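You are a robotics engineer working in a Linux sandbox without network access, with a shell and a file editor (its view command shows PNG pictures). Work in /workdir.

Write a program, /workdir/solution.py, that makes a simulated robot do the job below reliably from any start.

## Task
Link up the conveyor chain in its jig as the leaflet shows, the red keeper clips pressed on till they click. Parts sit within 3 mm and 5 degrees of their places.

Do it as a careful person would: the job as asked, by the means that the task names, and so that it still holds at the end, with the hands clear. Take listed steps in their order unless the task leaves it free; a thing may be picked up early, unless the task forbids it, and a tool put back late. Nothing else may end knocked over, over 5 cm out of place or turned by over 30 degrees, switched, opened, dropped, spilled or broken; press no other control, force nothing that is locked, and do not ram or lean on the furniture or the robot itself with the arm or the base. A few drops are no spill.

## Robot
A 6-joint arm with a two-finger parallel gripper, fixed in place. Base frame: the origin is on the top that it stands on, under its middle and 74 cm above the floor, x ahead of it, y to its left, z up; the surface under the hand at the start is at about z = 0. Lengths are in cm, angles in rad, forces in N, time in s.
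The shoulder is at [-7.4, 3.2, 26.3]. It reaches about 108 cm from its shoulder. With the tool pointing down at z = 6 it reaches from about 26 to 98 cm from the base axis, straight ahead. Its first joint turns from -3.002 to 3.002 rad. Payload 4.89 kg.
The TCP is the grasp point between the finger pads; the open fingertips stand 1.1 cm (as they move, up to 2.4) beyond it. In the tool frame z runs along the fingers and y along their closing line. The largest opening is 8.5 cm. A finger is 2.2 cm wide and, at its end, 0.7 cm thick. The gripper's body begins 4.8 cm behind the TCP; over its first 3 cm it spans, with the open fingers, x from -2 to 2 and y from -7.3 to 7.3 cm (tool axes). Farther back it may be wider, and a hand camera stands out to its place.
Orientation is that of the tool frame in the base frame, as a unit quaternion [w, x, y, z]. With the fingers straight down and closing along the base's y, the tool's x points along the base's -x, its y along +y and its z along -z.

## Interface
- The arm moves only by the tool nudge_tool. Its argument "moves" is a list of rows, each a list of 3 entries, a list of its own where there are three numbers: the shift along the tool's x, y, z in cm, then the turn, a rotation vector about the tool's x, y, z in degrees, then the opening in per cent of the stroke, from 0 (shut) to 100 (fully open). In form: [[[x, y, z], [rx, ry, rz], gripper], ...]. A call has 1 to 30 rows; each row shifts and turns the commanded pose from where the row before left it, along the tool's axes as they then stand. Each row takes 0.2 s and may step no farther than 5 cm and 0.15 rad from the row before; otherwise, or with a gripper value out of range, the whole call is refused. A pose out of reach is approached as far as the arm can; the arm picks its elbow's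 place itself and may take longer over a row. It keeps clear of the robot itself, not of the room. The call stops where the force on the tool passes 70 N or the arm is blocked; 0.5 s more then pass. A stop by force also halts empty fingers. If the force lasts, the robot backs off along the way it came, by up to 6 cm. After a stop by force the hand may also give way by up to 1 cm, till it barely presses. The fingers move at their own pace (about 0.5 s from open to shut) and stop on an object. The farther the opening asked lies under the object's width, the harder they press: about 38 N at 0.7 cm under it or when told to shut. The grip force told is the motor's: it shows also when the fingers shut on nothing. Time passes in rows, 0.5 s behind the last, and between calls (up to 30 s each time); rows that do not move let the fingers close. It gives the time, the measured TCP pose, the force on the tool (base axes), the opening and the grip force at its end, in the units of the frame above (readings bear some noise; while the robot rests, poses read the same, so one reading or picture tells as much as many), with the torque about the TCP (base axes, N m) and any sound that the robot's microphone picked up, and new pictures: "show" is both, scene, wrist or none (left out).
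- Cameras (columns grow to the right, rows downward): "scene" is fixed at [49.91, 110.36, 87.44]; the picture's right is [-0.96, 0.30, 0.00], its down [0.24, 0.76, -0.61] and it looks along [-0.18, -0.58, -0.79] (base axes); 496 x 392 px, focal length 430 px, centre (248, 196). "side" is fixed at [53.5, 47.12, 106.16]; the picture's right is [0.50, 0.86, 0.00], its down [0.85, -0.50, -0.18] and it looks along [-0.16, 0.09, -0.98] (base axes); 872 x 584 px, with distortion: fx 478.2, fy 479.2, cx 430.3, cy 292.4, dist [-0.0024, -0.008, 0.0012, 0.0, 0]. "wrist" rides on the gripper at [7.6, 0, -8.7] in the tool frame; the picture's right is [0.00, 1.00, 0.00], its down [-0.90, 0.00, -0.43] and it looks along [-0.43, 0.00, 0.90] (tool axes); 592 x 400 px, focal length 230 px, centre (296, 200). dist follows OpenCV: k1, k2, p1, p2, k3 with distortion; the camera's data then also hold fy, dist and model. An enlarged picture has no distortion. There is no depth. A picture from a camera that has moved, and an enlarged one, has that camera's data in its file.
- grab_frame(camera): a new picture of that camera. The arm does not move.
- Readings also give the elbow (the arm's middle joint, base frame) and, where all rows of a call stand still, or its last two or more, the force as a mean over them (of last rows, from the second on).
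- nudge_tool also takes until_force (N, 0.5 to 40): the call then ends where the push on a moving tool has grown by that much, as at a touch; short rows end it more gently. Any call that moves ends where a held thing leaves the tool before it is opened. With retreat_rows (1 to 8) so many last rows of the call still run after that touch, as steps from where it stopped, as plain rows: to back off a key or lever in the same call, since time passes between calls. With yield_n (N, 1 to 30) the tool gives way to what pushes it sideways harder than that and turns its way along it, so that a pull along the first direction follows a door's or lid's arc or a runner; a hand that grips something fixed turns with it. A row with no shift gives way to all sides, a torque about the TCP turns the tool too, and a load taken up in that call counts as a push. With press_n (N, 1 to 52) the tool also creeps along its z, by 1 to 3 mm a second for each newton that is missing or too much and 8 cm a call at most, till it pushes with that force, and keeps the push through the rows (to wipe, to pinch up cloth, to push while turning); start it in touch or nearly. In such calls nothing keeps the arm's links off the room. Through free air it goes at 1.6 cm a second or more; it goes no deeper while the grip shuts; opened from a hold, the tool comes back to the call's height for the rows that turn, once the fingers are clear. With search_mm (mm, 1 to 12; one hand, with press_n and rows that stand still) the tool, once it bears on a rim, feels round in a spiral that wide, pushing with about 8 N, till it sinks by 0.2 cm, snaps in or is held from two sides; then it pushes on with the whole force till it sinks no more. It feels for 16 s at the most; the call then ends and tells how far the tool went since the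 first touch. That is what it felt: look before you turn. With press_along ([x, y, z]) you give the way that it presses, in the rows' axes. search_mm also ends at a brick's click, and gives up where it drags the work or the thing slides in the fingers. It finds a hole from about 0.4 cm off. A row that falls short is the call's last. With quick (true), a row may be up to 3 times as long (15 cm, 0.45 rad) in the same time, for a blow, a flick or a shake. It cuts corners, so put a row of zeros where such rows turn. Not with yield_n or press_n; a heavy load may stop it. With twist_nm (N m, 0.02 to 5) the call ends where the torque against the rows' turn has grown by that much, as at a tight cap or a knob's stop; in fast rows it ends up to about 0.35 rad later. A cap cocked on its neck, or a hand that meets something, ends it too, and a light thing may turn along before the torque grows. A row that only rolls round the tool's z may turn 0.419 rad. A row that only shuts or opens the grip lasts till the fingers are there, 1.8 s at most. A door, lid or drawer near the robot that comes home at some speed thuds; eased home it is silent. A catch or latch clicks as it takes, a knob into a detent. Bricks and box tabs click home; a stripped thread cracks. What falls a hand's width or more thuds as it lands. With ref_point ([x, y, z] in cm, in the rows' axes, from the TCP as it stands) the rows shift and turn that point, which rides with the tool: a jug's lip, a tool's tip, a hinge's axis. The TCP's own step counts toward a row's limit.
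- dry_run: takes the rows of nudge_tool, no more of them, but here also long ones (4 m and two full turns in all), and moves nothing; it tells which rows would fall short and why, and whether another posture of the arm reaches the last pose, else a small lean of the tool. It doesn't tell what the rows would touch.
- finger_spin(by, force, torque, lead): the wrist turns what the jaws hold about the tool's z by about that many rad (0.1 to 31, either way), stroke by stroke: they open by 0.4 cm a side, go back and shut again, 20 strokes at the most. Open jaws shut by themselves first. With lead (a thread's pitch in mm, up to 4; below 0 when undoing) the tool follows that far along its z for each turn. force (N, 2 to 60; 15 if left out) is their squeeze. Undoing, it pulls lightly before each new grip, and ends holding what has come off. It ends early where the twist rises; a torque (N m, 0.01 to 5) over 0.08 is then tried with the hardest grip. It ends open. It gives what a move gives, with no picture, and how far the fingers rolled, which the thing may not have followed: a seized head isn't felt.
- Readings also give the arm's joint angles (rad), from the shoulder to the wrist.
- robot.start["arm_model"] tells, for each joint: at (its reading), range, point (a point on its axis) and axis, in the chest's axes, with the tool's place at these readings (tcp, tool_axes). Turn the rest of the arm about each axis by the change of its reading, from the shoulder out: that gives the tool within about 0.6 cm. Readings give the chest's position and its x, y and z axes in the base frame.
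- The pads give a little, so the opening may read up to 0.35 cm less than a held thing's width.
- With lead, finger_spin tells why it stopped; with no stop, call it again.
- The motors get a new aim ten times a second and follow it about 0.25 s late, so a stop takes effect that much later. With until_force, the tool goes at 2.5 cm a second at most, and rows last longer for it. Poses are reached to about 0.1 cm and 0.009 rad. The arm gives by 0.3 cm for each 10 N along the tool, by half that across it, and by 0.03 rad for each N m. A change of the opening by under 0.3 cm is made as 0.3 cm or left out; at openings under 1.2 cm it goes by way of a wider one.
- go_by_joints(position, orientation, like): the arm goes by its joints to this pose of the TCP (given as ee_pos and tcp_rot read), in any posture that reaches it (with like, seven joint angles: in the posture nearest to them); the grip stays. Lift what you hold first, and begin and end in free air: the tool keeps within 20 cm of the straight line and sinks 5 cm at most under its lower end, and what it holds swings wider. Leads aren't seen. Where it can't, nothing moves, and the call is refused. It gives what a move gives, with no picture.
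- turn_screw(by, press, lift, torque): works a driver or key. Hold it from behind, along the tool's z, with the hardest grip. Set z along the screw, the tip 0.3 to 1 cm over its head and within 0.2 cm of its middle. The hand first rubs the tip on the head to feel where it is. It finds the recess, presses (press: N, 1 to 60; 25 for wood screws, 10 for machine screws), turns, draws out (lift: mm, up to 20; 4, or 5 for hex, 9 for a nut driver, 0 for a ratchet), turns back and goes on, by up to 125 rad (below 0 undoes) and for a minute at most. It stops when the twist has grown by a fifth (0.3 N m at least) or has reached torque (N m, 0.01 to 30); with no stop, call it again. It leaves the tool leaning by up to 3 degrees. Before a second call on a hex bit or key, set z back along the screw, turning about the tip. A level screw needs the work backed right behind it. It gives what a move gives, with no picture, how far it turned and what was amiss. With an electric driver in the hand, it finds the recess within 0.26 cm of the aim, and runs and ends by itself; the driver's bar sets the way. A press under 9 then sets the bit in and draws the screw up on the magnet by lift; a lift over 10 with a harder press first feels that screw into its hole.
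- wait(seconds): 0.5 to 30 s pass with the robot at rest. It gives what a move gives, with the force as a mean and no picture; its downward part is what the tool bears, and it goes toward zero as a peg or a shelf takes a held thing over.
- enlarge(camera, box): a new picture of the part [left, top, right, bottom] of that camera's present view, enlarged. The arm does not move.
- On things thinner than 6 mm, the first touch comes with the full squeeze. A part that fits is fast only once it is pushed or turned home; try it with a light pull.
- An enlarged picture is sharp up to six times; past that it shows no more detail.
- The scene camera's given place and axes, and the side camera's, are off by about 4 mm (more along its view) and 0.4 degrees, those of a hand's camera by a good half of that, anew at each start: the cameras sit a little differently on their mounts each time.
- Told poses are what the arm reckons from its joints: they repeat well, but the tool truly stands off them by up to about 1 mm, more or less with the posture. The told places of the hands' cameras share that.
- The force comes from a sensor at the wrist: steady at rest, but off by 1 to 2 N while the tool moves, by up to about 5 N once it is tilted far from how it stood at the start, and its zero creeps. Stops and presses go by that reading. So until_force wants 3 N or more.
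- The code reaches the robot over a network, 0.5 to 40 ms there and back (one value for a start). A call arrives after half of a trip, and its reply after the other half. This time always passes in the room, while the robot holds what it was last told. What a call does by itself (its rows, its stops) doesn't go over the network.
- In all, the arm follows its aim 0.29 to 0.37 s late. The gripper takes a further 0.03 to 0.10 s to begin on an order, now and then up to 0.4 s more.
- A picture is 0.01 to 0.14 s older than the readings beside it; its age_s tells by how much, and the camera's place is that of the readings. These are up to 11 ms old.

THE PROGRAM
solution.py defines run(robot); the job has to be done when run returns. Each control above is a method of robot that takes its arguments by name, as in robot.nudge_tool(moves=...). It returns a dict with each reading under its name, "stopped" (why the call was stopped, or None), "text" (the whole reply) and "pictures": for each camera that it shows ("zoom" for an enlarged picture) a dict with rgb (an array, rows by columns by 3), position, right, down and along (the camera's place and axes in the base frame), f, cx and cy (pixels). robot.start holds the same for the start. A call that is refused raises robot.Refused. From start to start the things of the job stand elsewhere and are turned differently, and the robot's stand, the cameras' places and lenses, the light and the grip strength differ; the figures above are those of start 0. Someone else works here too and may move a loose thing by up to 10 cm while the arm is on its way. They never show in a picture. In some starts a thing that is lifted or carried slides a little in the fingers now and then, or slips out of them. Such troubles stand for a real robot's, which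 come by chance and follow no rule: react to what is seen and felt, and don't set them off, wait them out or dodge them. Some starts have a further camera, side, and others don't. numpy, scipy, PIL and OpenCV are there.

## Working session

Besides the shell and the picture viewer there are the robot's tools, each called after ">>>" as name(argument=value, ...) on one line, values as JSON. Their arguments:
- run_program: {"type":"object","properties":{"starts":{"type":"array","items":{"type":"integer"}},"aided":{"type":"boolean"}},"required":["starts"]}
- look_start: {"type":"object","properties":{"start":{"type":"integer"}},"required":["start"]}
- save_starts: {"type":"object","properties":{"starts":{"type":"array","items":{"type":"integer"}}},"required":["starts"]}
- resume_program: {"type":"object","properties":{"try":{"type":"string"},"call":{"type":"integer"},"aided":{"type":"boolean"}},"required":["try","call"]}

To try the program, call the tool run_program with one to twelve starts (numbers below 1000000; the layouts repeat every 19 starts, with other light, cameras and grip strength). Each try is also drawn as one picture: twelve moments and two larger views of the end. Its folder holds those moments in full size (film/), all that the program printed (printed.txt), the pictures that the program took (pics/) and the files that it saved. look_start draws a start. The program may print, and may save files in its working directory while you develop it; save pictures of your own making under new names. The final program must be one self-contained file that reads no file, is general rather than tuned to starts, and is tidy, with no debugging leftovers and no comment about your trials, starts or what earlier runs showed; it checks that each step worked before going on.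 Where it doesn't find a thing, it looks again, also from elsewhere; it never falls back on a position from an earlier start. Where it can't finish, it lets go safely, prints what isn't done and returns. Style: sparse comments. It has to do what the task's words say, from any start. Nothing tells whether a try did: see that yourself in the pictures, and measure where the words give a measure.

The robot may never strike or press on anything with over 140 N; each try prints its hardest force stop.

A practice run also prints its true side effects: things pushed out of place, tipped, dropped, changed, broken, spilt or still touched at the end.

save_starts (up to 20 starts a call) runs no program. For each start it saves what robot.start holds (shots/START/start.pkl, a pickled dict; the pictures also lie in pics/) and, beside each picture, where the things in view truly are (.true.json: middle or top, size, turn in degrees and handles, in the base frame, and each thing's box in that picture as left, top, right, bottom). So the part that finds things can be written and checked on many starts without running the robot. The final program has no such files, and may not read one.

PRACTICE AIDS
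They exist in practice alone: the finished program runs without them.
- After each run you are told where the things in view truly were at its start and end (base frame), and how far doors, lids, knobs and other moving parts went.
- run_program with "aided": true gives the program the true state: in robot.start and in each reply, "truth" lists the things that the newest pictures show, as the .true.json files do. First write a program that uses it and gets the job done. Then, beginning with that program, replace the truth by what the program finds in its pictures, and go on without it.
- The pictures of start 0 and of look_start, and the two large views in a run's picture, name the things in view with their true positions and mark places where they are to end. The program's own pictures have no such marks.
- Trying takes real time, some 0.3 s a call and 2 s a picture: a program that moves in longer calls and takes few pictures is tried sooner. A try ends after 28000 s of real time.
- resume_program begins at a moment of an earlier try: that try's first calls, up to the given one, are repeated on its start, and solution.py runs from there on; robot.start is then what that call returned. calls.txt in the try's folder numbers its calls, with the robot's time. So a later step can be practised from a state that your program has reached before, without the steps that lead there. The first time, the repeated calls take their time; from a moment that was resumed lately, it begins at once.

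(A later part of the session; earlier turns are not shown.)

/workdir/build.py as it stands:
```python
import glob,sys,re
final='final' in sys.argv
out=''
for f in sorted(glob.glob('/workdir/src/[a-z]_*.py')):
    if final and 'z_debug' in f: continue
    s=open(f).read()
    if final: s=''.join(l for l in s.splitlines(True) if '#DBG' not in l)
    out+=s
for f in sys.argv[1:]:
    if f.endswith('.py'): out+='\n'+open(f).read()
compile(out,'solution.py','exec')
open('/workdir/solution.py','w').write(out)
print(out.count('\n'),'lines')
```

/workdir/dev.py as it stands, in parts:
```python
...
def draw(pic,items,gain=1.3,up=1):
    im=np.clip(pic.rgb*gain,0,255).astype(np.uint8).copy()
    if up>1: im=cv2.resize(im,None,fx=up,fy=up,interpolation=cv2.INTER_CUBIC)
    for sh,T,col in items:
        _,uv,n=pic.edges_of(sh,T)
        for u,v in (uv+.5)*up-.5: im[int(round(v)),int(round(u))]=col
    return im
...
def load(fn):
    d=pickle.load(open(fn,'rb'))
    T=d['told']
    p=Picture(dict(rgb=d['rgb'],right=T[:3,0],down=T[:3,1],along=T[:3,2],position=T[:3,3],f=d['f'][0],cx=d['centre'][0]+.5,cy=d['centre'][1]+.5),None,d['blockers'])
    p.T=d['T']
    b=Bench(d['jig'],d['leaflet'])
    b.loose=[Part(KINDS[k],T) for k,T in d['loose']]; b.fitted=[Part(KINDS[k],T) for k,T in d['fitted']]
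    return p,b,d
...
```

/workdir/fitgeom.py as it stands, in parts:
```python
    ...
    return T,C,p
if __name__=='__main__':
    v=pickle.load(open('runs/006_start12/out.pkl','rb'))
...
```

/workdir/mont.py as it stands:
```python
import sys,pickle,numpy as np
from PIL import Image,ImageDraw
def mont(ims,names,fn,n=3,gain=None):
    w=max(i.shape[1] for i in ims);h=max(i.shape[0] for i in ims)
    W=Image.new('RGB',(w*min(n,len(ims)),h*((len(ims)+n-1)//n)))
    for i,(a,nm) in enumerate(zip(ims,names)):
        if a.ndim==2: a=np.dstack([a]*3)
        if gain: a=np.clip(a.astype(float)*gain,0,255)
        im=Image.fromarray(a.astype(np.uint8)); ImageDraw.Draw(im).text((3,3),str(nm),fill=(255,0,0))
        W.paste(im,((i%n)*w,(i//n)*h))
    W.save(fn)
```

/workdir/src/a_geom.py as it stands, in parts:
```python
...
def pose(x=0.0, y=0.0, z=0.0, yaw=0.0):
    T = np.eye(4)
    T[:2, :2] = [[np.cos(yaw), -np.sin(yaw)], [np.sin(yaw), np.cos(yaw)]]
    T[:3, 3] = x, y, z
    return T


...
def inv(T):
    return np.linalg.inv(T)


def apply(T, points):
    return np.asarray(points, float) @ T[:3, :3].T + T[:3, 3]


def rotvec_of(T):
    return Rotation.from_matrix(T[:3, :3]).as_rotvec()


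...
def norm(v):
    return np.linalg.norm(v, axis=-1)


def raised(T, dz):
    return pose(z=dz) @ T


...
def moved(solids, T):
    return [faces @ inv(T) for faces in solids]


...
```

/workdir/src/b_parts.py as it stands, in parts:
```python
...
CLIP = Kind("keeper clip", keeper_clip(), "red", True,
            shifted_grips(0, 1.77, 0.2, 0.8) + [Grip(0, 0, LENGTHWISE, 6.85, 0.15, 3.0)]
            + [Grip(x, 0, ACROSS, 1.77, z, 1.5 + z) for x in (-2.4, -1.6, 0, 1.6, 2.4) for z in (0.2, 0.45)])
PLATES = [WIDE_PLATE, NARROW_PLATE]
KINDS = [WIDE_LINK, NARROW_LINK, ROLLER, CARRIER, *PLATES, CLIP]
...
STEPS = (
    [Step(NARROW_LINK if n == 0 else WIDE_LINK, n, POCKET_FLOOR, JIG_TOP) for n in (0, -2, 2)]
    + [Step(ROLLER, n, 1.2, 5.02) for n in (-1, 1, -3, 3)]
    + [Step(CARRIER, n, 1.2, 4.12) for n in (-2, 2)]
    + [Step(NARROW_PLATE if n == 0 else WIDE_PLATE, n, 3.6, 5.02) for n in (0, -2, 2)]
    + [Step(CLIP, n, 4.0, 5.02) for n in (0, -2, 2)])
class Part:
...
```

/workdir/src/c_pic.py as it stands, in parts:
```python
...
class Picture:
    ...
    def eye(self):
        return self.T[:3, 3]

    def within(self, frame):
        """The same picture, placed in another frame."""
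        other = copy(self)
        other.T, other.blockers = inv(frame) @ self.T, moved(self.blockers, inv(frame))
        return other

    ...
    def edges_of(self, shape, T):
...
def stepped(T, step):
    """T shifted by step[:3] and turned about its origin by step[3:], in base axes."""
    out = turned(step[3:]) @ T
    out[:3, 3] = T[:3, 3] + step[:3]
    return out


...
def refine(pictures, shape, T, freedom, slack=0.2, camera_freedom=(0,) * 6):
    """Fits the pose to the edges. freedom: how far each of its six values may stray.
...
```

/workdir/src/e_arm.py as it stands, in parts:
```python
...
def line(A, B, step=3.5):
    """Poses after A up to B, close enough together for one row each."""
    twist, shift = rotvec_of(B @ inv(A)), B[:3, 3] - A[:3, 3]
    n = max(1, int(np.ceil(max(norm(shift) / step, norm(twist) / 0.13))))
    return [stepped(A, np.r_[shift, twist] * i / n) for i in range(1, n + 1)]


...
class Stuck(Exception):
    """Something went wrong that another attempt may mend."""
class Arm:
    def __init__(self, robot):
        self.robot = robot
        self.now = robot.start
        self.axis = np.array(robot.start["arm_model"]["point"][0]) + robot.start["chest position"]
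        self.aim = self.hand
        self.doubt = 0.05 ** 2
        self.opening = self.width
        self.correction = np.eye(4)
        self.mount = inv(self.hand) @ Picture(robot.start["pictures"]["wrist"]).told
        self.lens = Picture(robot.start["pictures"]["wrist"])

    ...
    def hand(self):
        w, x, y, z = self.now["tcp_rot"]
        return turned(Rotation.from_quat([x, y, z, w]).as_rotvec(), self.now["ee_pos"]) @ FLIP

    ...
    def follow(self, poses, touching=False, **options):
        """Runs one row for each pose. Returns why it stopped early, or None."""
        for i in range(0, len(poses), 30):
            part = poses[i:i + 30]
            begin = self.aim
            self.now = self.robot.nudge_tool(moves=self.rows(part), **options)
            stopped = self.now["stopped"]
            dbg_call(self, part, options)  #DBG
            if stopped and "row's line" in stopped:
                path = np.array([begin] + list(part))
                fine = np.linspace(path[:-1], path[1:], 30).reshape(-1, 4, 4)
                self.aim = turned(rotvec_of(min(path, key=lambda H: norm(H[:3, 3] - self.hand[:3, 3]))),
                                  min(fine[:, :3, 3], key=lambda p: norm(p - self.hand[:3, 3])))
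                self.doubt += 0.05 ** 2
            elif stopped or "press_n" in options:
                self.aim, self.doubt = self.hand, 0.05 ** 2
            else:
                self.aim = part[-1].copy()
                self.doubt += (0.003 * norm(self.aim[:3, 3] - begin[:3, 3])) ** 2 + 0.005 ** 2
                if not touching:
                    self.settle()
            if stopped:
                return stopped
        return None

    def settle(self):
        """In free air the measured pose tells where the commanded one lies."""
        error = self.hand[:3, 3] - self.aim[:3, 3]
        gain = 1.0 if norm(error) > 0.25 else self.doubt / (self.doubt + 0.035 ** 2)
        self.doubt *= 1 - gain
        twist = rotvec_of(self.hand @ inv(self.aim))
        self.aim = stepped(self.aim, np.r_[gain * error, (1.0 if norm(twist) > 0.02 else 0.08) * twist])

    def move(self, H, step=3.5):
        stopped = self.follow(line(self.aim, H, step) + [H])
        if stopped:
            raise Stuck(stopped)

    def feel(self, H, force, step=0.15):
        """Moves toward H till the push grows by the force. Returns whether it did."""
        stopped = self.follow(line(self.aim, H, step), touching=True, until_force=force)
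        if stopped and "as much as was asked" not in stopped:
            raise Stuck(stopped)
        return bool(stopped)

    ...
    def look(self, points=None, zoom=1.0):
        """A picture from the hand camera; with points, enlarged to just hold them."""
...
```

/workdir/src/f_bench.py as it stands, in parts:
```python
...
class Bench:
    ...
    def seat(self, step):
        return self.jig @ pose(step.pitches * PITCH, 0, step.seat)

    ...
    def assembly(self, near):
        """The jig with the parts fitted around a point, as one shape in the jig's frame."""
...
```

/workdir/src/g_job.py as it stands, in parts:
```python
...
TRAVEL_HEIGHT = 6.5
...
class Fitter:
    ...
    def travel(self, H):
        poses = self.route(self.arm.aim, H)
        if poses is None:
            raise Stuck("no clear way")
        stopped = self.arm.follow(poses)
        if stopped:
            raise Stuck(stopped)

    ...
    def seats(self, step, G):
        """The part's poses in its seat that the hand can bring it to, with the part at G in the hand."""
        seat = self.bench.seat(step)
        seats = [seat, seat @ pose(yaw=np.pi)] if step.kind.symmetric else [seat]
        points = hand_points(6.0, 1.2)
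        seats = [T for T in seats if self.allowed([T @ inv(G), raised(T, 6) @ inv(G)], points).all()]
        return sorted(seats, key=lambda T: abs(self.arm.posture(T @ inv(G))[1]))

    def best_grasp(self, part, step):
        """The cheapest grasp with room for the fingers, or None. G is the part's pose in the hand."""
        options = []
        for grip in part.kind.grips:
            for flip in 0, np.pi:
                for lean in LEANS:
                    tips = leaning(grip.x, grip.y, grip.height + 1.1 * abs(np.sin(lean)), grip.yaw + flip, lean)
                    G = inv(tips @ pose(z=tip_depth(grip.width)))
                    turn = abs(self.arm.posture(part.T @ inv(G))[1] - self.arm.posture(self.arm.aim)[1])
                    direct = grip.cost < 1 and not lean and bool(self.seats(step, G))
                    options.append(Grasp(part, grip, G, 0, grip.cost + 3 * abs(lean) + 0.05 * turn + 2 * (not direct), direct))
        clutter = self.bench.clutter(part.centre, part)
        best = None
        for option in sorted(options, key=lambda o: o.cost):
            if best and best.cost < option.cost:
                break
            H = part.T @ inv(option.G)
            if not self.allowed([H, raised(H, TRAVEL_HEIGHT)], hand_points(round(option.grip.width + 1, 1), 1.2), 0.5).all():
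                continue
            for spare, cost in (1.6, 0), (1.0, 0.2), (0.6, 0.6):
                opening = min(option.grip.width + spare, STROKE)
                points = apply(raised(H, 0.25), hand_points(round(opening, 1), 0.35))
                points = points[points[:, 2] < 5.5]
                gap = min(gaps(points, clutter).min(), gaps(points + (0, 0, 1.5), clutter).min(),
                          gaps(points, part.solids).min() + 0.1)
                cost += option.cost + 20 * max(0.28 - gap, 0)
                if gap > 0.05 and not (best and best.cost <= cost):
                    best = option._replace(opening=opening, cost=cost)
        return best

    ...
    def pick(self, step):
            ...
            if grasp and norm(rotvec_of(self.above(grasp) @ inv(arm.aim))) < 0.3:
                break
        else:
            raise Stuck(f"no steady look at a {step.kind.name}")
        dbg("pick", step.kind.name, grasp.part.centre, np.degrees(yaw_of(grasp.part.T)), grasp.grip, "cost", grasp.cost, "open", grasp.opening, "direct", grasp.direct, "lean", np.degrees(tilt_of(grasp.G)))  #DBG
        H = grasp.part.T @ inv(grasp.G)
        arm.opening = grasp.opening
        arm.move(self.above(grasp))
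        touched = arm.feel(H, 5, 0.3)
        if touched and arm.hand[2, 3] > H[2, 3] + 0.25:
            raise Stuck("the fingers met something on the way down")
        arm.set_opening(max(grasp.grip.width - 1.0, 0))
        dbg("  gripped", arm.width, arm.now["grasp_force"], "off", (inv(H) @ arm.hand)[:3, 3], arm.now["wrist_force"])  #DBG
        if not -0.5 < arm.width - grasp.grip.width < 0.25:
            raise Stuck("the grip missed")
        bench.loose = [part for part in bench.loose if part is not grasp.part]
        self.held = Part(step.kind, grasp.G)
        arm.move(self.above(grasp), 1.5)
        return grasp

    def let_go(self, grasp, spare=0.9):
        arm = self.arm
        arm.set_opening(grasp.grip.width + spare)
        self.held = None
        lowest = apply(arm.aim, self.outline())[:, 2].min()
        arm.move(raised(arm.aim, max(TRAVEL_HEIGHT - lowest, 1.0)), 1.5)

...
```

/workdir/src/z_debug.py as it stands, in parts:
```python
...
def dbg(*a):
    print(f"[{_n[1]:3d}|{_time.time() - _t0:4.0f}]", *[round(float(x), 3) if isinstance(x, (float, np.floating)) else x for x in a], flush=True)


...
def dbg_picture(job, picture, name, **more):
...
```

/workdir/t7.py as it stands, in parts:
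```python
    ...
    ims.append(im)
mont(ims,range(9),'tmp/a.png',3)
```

```bash
cd /workdir && cat > t11.py <<'E'
exec(open('dev.py').read())
def sight(f):
    p,b,d=load(f); k,G=d['held']; k=KINDS[k]; step=[s for s in STEPS if s.kind is k and s.pitches==d['pitches']][0]
    H=d['hand']; q=p.within(H)
    G=refine([q],k.shape,G,[0.5, 0.1, 0.2, 0.01, 0.05, 0.04],.2)
    im=draw(q,[(k.shape,G,(0,255,0))],gain=1.2,up=2)
    p.blockers+=moved(k.shape.solids,H@G)
    A=b.assembly(b.seat(step)[:3,3]); o=p.within(b.jig)
    E=refine([o],A,np.eye(4),[.1,.1,0,0,0,0],.1)
    _,uv,_=o.edges_of(A,E)
    for u,v in (uv+.5)*2-.5: im[int(round(v)),int(round(u))]=(255,0,255)
    return im
if __name__=='__main__':
    fs=sorted(glob.glob(sys.argv[1]+'/p*sight.pkl'))
    idx=[int(a) for a in sys.argv[2:]]
    mont([sight(fs[i])[:,192:992] for i in idx],idx,'tmp/a.png',2)
E
python t11.py runs/011_start4 12 13 9 10
```

```text
(no output)
```

View /workdir/tmp/a.png

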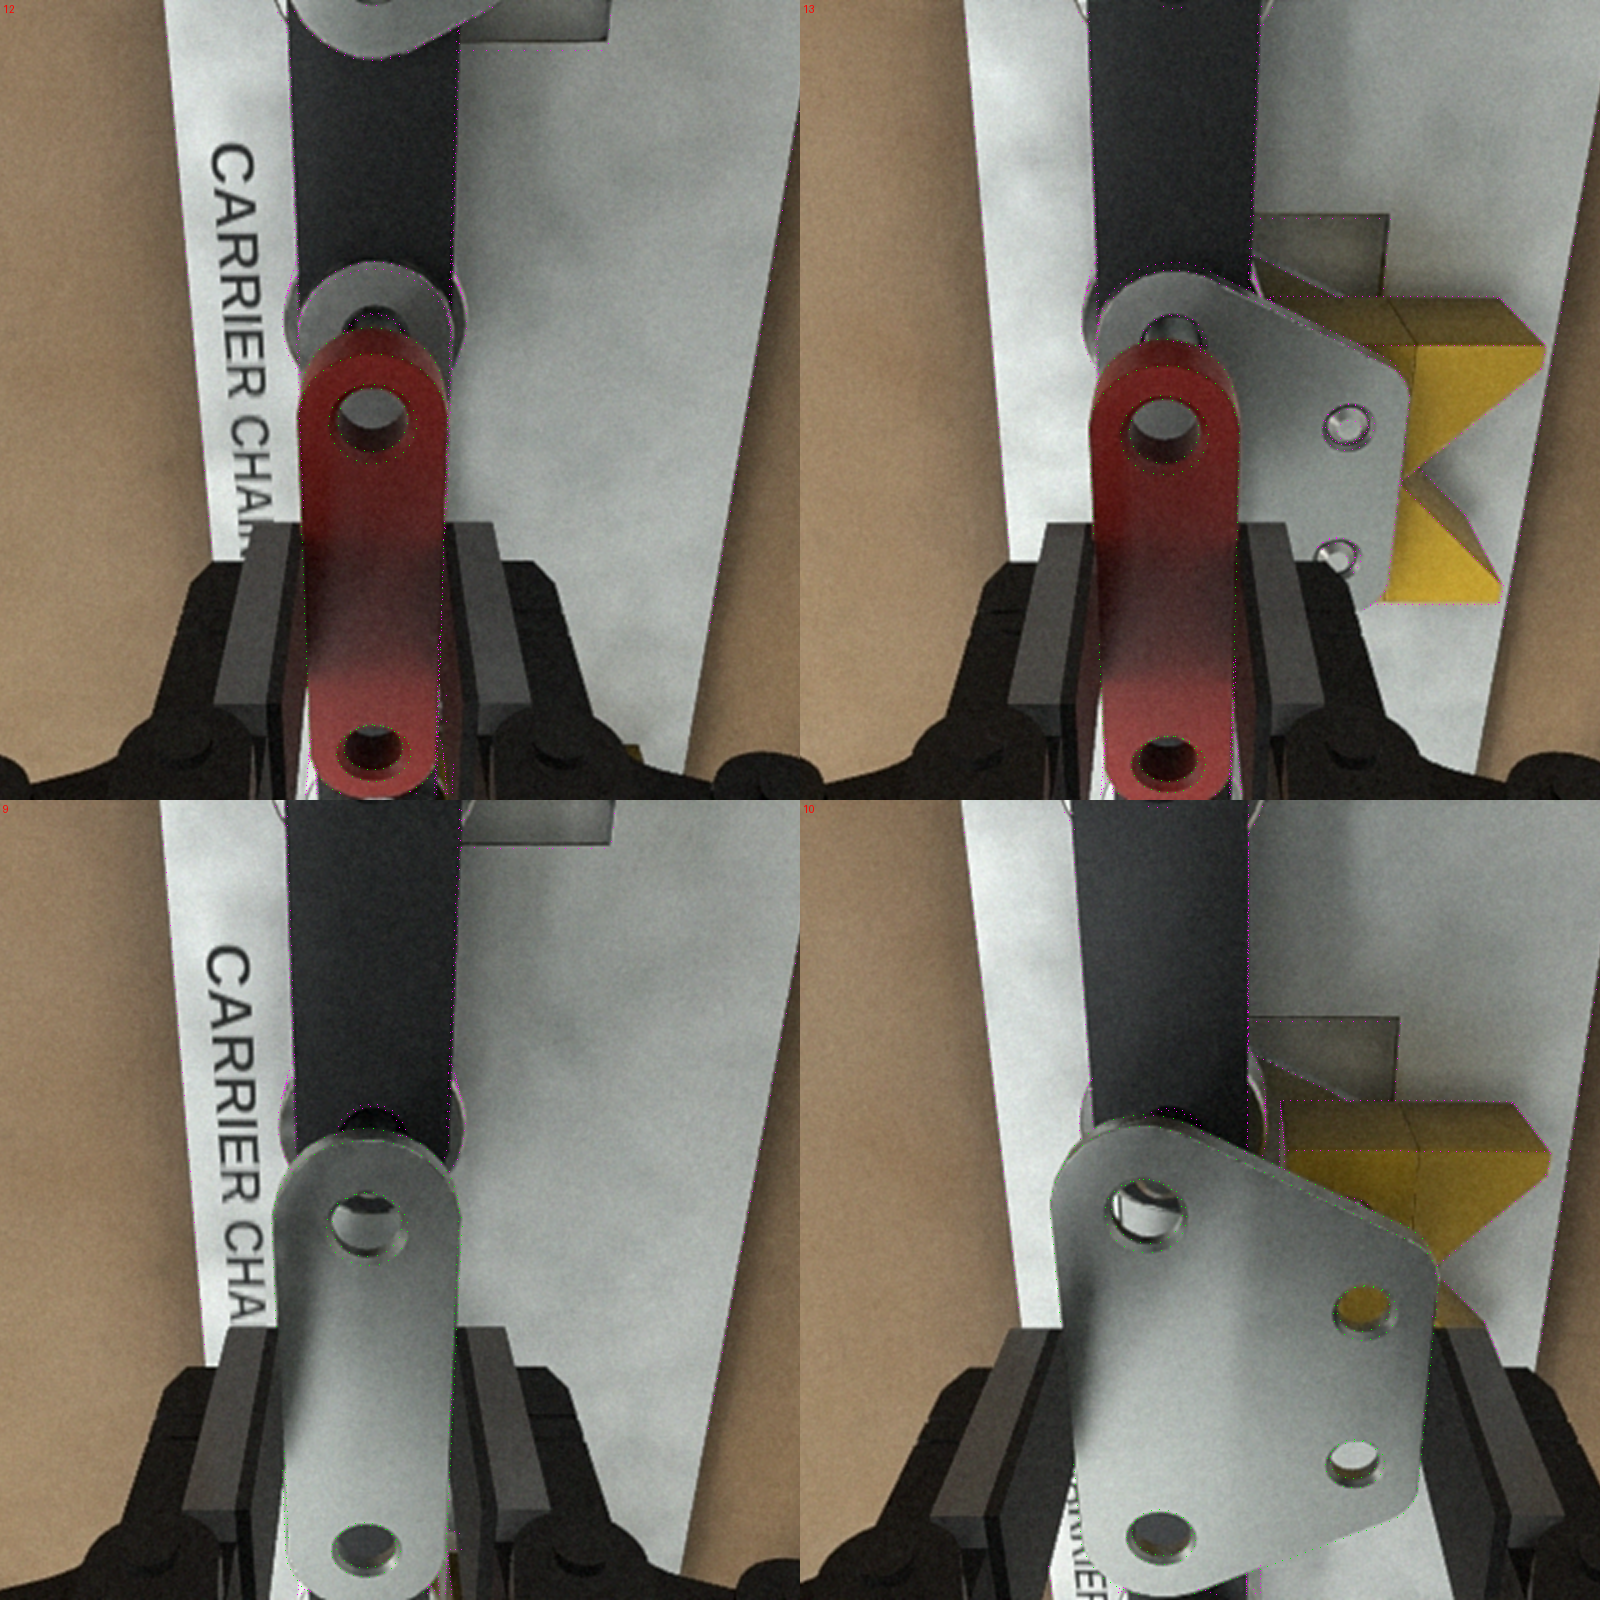

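```bash
cd /workdir && python - <<'E'
s=open('src/e_arm.py').read()
s=s.replace('''        gain = 1.0 if norm(error) > 0.25 else self.doubt / (self.doubt + 0.035 ** 2)
        self.doubt *= 1 - gain
        twist = rotvec_of(self.hand @ inv(self.aim))
        self.aim = stepped(self.aim, np.r_[gain * error, (1.0 if norm(twist) > 0.02 else 0.08) * twist])
''','''        twist = rotvec_of(self.hand @ inv(self.aim))
        self.aim = stepped(self.aim, np.r_[(1.0 if norm(error) > 0.1 else 0.7) * error,
                                           (1.0 if norm(twist) > 0.02 else 0.3) * twist])
''')
s=s.replace('''        self.doubt = 0.05 ** 2
''','').replace('''                self.doubt += 0.05 ** 2
''','').replace('''                self.aim, self.doubt = self.hand, 0.05 ** 2
''','''                self.aim = self.hand
''').replace('''                self.doubt += (0.003 * norm(self.aim[:3, 3] - begin[:3, 3])) ** 2 + 0.005 ** 2
''','')
s=s.replace('''    def feel(self''','''    def line_up(self, H, tolerance=0.035):
        """Comes down to a pose in free air in short steps, each of which mends the last one's error."""
        for dz in 0.3, 0.15, 0, 0.15, 0:
            self.move(raised(H, dz), 0.8)
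            if dz < 0.2 and norm(self.hand[:2, 3] - H[:2, 3]) < tolerance:
                break

    def feel(self''')
s=s.replace('''        stopped = self.follow(line(self.aim, H, step), touching=True, until_force=force)
''','''        stopped = self.follow(line(self.aim, H, step), touching=True, until_force=force)
''')
open('src/e_arm.py','w').write(s)
s=open('src/g_job.py').read()
s=s.replace('''        touched = arm.feel(H, 5, 0.3)
        if touched and arm.hand[2, 3] > H[2, 3] + 0.25:
            raise Stuck("the fingers met something on the way down")
''','''        if arm.feel(raised(H, 0.6), 5, 0.3):
            raise Stuck("the fingers met something on the way down")
        arm.settle()
        # A thin plate is only caught with the fingertips resting on what it lies on.
        arm.feel(raised(H, -0.25 if step.kind in PLATES else 0), 3.5, 0.1)
        if arm.hand[2, 3] > H[2, 3] + 0.2:
            raise Stuck("the fingers met something on the way down")
        dbg("  before grip", (inv(H) @ arm.hand)[:3, 3])  #DBG
''')
s=s.replace('''            for spare, cost in (1.6, 0), (1.0, 0.2), (0.6, 0.6):
''','''            for spare, cost in [(0.7, 0)] if part.kind in PLATES else [(1.6, 0), (1.0, 0.2), (0.6, 0.6)]:
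''')
open('src/g_job.py','w').write(s)
E
cat > exp2.py <<'E'
_rng = np.random.default_rng(1)
def _fit(self, step, grasp):
    arm, bench = self.arm, self.bench
    seat = self.seats(step, self.held.T)[0]
    self.travel(raised(seat, TRAVEL_HEIGHT - step.seat) @ inv(self.held.T))
    rise = step.entry - step.seat
    for size in 0.22, 0.14, 0:
        arm.move(raised(seat, rise + 1.2) @ inv(self.held.T), 0.8)
        T = self.sight(step) @ seat
        a = _rng.uniform(0, 6.28)
        off = size * np.array([np.cos(a), np.sin(a)])
        H = T @ pose(*off) @ inv(self.held.T)
        arm.line_up(raised(H, rise + 0.3))
        rel = lambda: (inv(T) @ arm.hand @ self.held.T)[:3, 3]
        dbg("  lined up", off, rel())
        arm.feel(raised(H, -0.3), 5, 0.15)
        dbg("  down", rel())
        if rel()[2] > 0.25:
            arm.follow([arm.aim] * 3, press_n=8, search_mm=3)
            dbg("  search", rel(), np.degrees(rotvec_of(inv(T) @ arm.hand @ self.held.T)), arm.now["wrist_force"], arm.now["text"].split("chest axes")[1].split("\n")[1:])
    if step.kind is CLIP:
        arm.feel(raised(arm.aim, -1.5), 28, 0.1)
    self.let_go(grasp)
    bench.fitted.append(Part(step.kind, bench.seat(step)))
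    picture = arm.look(apply(seat, step.kind.shape.corners), 0.7)
    dbg_picture(self, picture, "check", pitches=step.pitches)
Fitter.fit = _fit
E
python build.py exp2.py
```

```text
1312 lines
```

>>> run_program(starts=[12,8])

```text
start 12: the program ran to its end; ended at 1066 s after 547 calls; force stops 0; side effects: none; picture: runs/014_start12/film.png
truly, at the start (base frame, cm): wide pin link middle [38.9, -23.4, 2.1], turned -160.0 degrees; wide side plate middle [44.5, 1.0, 1.4], turned 0.0 degrees; narrow pin link middle [33.6, -36.2, 2.1], turned 176.0 degrees; narrow side plate middle [54.8, 0.1, 1.4], turned 2.0 degrees; wide pin link middle [27.3, -0.6, 2.1], turned 68.0 degrees; wide side plate middle [65.5, 1.0, 1.4], turned 0.0 degrees; black roller link middle [82.7, -7.9, 1.2], turned -30.0 degrees; black roller link middle [59.6, -28.7, 1.2], turned -67.0 degrees; black roller link middle [89.0, -28.6, 1.2], turned -105.0 degrees; black roller link middle [69.0, -42.1, 1.2], turned -135.0 degrees; yellow vee carrier middle [35.0, 4.5, 1.2], turned 0.0 degrees; yellow vee carrier middle [79.7, -28.1, 1.2], turned -93.0 degrees; red keeper clip middle [58.6, -19.3, 0.5], turned 65.0 degrees; red keeper clip middle [48.2, -23.2, 0.5], turned 55.0 degrees; red keeper clip middle [68.6, -29.1, 0.5], turned -28.0 degrees; leaflet middle [51.2, 18.6, 13.3], turned -1.0 degrees
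truly, at the end (base frame, cm): wide pin link middle [44.8, -11.3, 2.9], turned 0.0 degrees; wide side plate middle [44.8, -11.3, 3.8], turned 0.0 degrees; narrow pin link middle [55.0, -12.5, 2.9], turned -180.0 degrees; narrow side plate middle [55.0, -12.5, 3.8], turned 0.0 degrees; wide pin link middle [65.2, -11.3, 2.9], turned 0.0 degrees; wide side plate middle [65.2, -11.3, 3.8], turned 0.0 degrees; black roller link middle [60.1, -12.5, 2.4], turned 0.0 degrees; black roller link middle [49.9, -12.5, 2.4], turned 0.0 degrees; black roller link middle [70.3, -12.5, 2.4], turned -180.0 degrees; black roller link middle [39.8, -12.5, 2.4], turned 180.0 degrees; yellow vee carrier middle [65.2, -8.9, 2.4], turned 0.0 degrees; yellow vee carrier middle [44.8, -8.9, 2.4], turned 0.0 degrees; red keeper clip middle [55.0, -12.5, 4.5], turned 0.0 degrees; red keeper clip middle [44.8, -12.6, 4.5], turned 0.0 degrees; red keeper clip middle [65.2, -12.5, 4.5], turned 0.0 degrees; leaflet middle [51.2, 18.6, 13.3], turned -1.0 degrees
ip [-0.036 -0.06   0.066]
[431| 959]   gripped 1.8 32.5 off [-0.036 -0.06   0.056] [-0.6, 0.4, 0.5]
[434| 964]    picture 89 sight
[434| 964]   in hand [-0.006 -0.032 -0.059] [ 0.055 -0.689 -0.08 ] share 0.588
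[434| 964]   jig error [-0.063 -0.015  0.   ] share (0.48110889915753197, 119.52)
[436| 966]   lined up [-0.184 -0.121] [-0.164 -0.096  1.497]
[437| 969]    call 12 {'until_force': 5} t 1031.8 hand [ 64.97 -12.65   7.6 ] F [-0.3  0.5  0.9] w 1.8 stopped in row 7: the force on the tool changed by as much as was aske {}
[437| 969]   down [-0.148 -0.086  0.897]
[438| 977]    call 3 {'press_n': 8, 'search_mm': 3} t 1035.5 hand [ 65.09 -12.59   6.85] F [-0.6  1.   2.2] w 1.8 stopped in row 3: it sank and bears again, or is held from two sides;  {}
[438| 977]   search [-0.017 -0.037  0.147] [-0.174 -0.459  0.113] [-0.6, 1.0, 2.2] ['stopped in row 3: it sank and bears again, or is held from two sides; the commanded pose is now the measured one']
[439| 979]    picture 90 sight
[439| 979]   in hand [ 0.029  0.017 -0.027] [ 0.04  -0.197 -0.083] share 0.601
[439| 980]   jig error [-0.055 -0.012  0.   ] share (0.4473384142537926, 125.52)
[443| 983]   lined up [-0.009  0.14 ] [-0.019  0.142  1.47 ]
[444| 986]    call 12 {'until_force': 5} t 1043.3 hand [ 65.12 -12.48   7.53] F [-0.2 -0.3  0.6] w 1.77 stopped in row 7: the force on the tool changed by as much as was aske {}
[444| 986]   down [0.017 0.087 0.8  ]
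[445|1002]    call 3 {'press_n': 8, 'search_mm': 3} t 1050.3 hand [ 65.3  -12.55   6.82] F [-1.5  0.1  1.3] w 1.8 stopped in row 3: it sank and bears again, or is held from two sides;  {}
[445|1002]   search [0.17  0.022 0.09 ] [-0.017  0.26   0.486] [-1.5, 0.1, 1.3] ['stopped in row 3: it sank and bears again, or is held from two sides; the commanded pose is now the measured one']
[446|1005]    picture 91 sight
[446|1005]   in hand [-0.027  0.019  0.047] [ 0.069 -0.44  -0.047] share 0.558
[446|1005]   jig error [-0.015  0.012  0.   ] share (0.5512730604717752, 118.8)
[451|1009]   lined up [ 0. -0.] [-0.036 -0.089  1.287]
[452|1013]    call 11 {'until_force': 5} t 1060.1 hand [ 65.25 -12.59   6.83] F [-0.4  0.7  1.9] w 1.8 stopped in row 11: the force on the tool changed by as much as was ask {}
[452|1013]   down [ 0.059 -0.029  0.147]
[453|1019]    call 15 {'until_force': 28} t 1063.5 hand [ 65.26 -12.56   6.71] F [-1.   0.9  2.1] w 1.77 stopped in row 14: the force on the tool changed by as much as was ask {'heard': 'snap'}
[455|1021]    picture 92 check

start 8: the program crashed; ended at 69 s after 25 calls; force stops 0; side effects: none; picture: runs/014_start8/film.png
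truly, at the start (base frame, cm): wide pin link middle [42.0, 7.4, 2.1], turned 120.0 degrees; wide side plate middle [60.5, -2.5, 1.4], turned -45.0 degrees; narrow pin link middle [35.5, -0.9, 2.1], turned 12.0 degrees; narrow side plate middle [67.1, -8.5, 1.4], turned -43.0 degrees; wide pin link middle [50.3, 18.0, 2.1], turned 126.0 degrees; wide side plate middle [75.3, -17.3, 1.4], turned -45.0 degrees; black roller link middle [76.6, -55.2, 1.2], turned -131.0 degrees; black roller link middle [44.8, -37.0, 1.2], turned -143.0 degrees; black roller link middle [63.0, -49.9, 1.2], turned -127.0 degrees; black roller link middle [89.9, -35.0, 1.2], turned 10.0 degrees; yellow vee carrier middle [53.8, 5.7, 1.2], turned -43.0 degrees; yellow vee carrier middle [76.3, -43.2, 1.2], turned -40.0 degrees; red keeper clip middle [52.1, -30.1, 0.5], turned 128.0 degrees; red keeper clip middle [43.7, -22.1, 0.5], turned -47.0 degrees; red keeper clip middle [60.0, -43.7, 0.5], turned -98.0 degrees; leaflet middle [80.7, 2.8, 13.3], turned -47.0 degrees
truly, at the end (base frame, cm): wide pin link middle [42.0, 7.4, 2.1], turned 120.0 degrees; wide side plate middle [60.5, -2.5, 1.4], turned -45.0 degrees; narrow pin link middle [35.5, -0.9, 2.1], turned 12.0 degrees; narrow side plate middle [67.1, -8.5, 1.4], turned -43.0 degrees; wide pin link middle [50.3, 18.0, 2.1], turned 126.0 degrees; wide side plate middle [75.3, -17.3, 1.4], turned -45.0 degrees; black roller link middle [76.6, -55.2, 1.2], turned -131.0 degrees; black roller link middle [44.8, -37.0, 1.2], turned -143.0 degrees; black roller link middle [63.0, -49.9, 1.2], turned -127.0 degrees; black roller link middle [89.9, -35.0, 1.2], turned 10.0 degrees; yellow vee carrier middle [53.8, 5.7, 1.2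], turned -43.0 degrees; yellow vee carrier middle [76.3, -43.2, 1.2], turned -40.0 degrees; red keeper clip middle [52.1, -30.1, 0.5], turned 128.0 degrees; red keeper clip middle [43.7, -22.1, 0.5], turned -47.0 degrees; red keeper clip middle [60.0, -43.7, 0.5], turned -98.0 degrees; leaflet middle [80.7, 2.8, 13.3], turned -47.0 degrees
[  2|   6]    picture 1 cal
[  3|   8]    picture 2 cal
[  4|  10]    picture 3 cal
[  5|  12]    picture 4 cal
[  6|  15]    picture 5 cal
[  7|  16]    picture 6 cal
[  7|  17] calibrated [ 58.263 -19.395  -0.087] -45.051 [ 0.425 -0.004  0.438] [0.386 0.073 0.022] [0.82, 0.85, 0.8, 0.84, 0.86, 0.86]
[  8|  20]    picture 7 survey
[  9|  27]    picture 8 survey
[ 10|  34]    picture 9 survey
[ 11|  42]    picture 10 survey
[ 12|  54]    picture 11 survey
[ 13|  59]    picture 12 survey
[ 13|  61] survey [('roller link', [35.6, -0.5]), ('wide pin link', [41.9, 7.6]), ('wide pin link', [50.2, 18.1]), ('keeper clip', [43.6, -22.1]), ('vee carrier', [76.3, -43.1]), ('roller link', [62.9, -49.8]), ('roller link', [76.5, -55.0]), ('roller link', [89.8, -34.9]), ('wide side plate', [75.3, -17.2]), ('keeper clip', [59.8, -43.6]), ('keeper clip', [52.1, -30.0]), ('vee carrier', [53.7, 5.8]), ('roller link', [44.7, -36.9]), ('wide side plate', [60.4, -2.4]), ('narrow side plate', [67.1, -8.5])] 15
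[ 13|  61] ===== narrow pin link 0
Traceback (most recent call last):
  File "solution.py", line 1241, in run
    Fitter(robot).work()
    ~~~~~~~~~~~~~~~~~~^^
  File "solution.py", line 1233, in work
    grasp = self.pick(step)
  File "solution.py", line 1113, in pick
    raise Stuck(f"no {step.kind.name} to pick up")
<run_path>.Stuck: no narrow pin link to pick up
```

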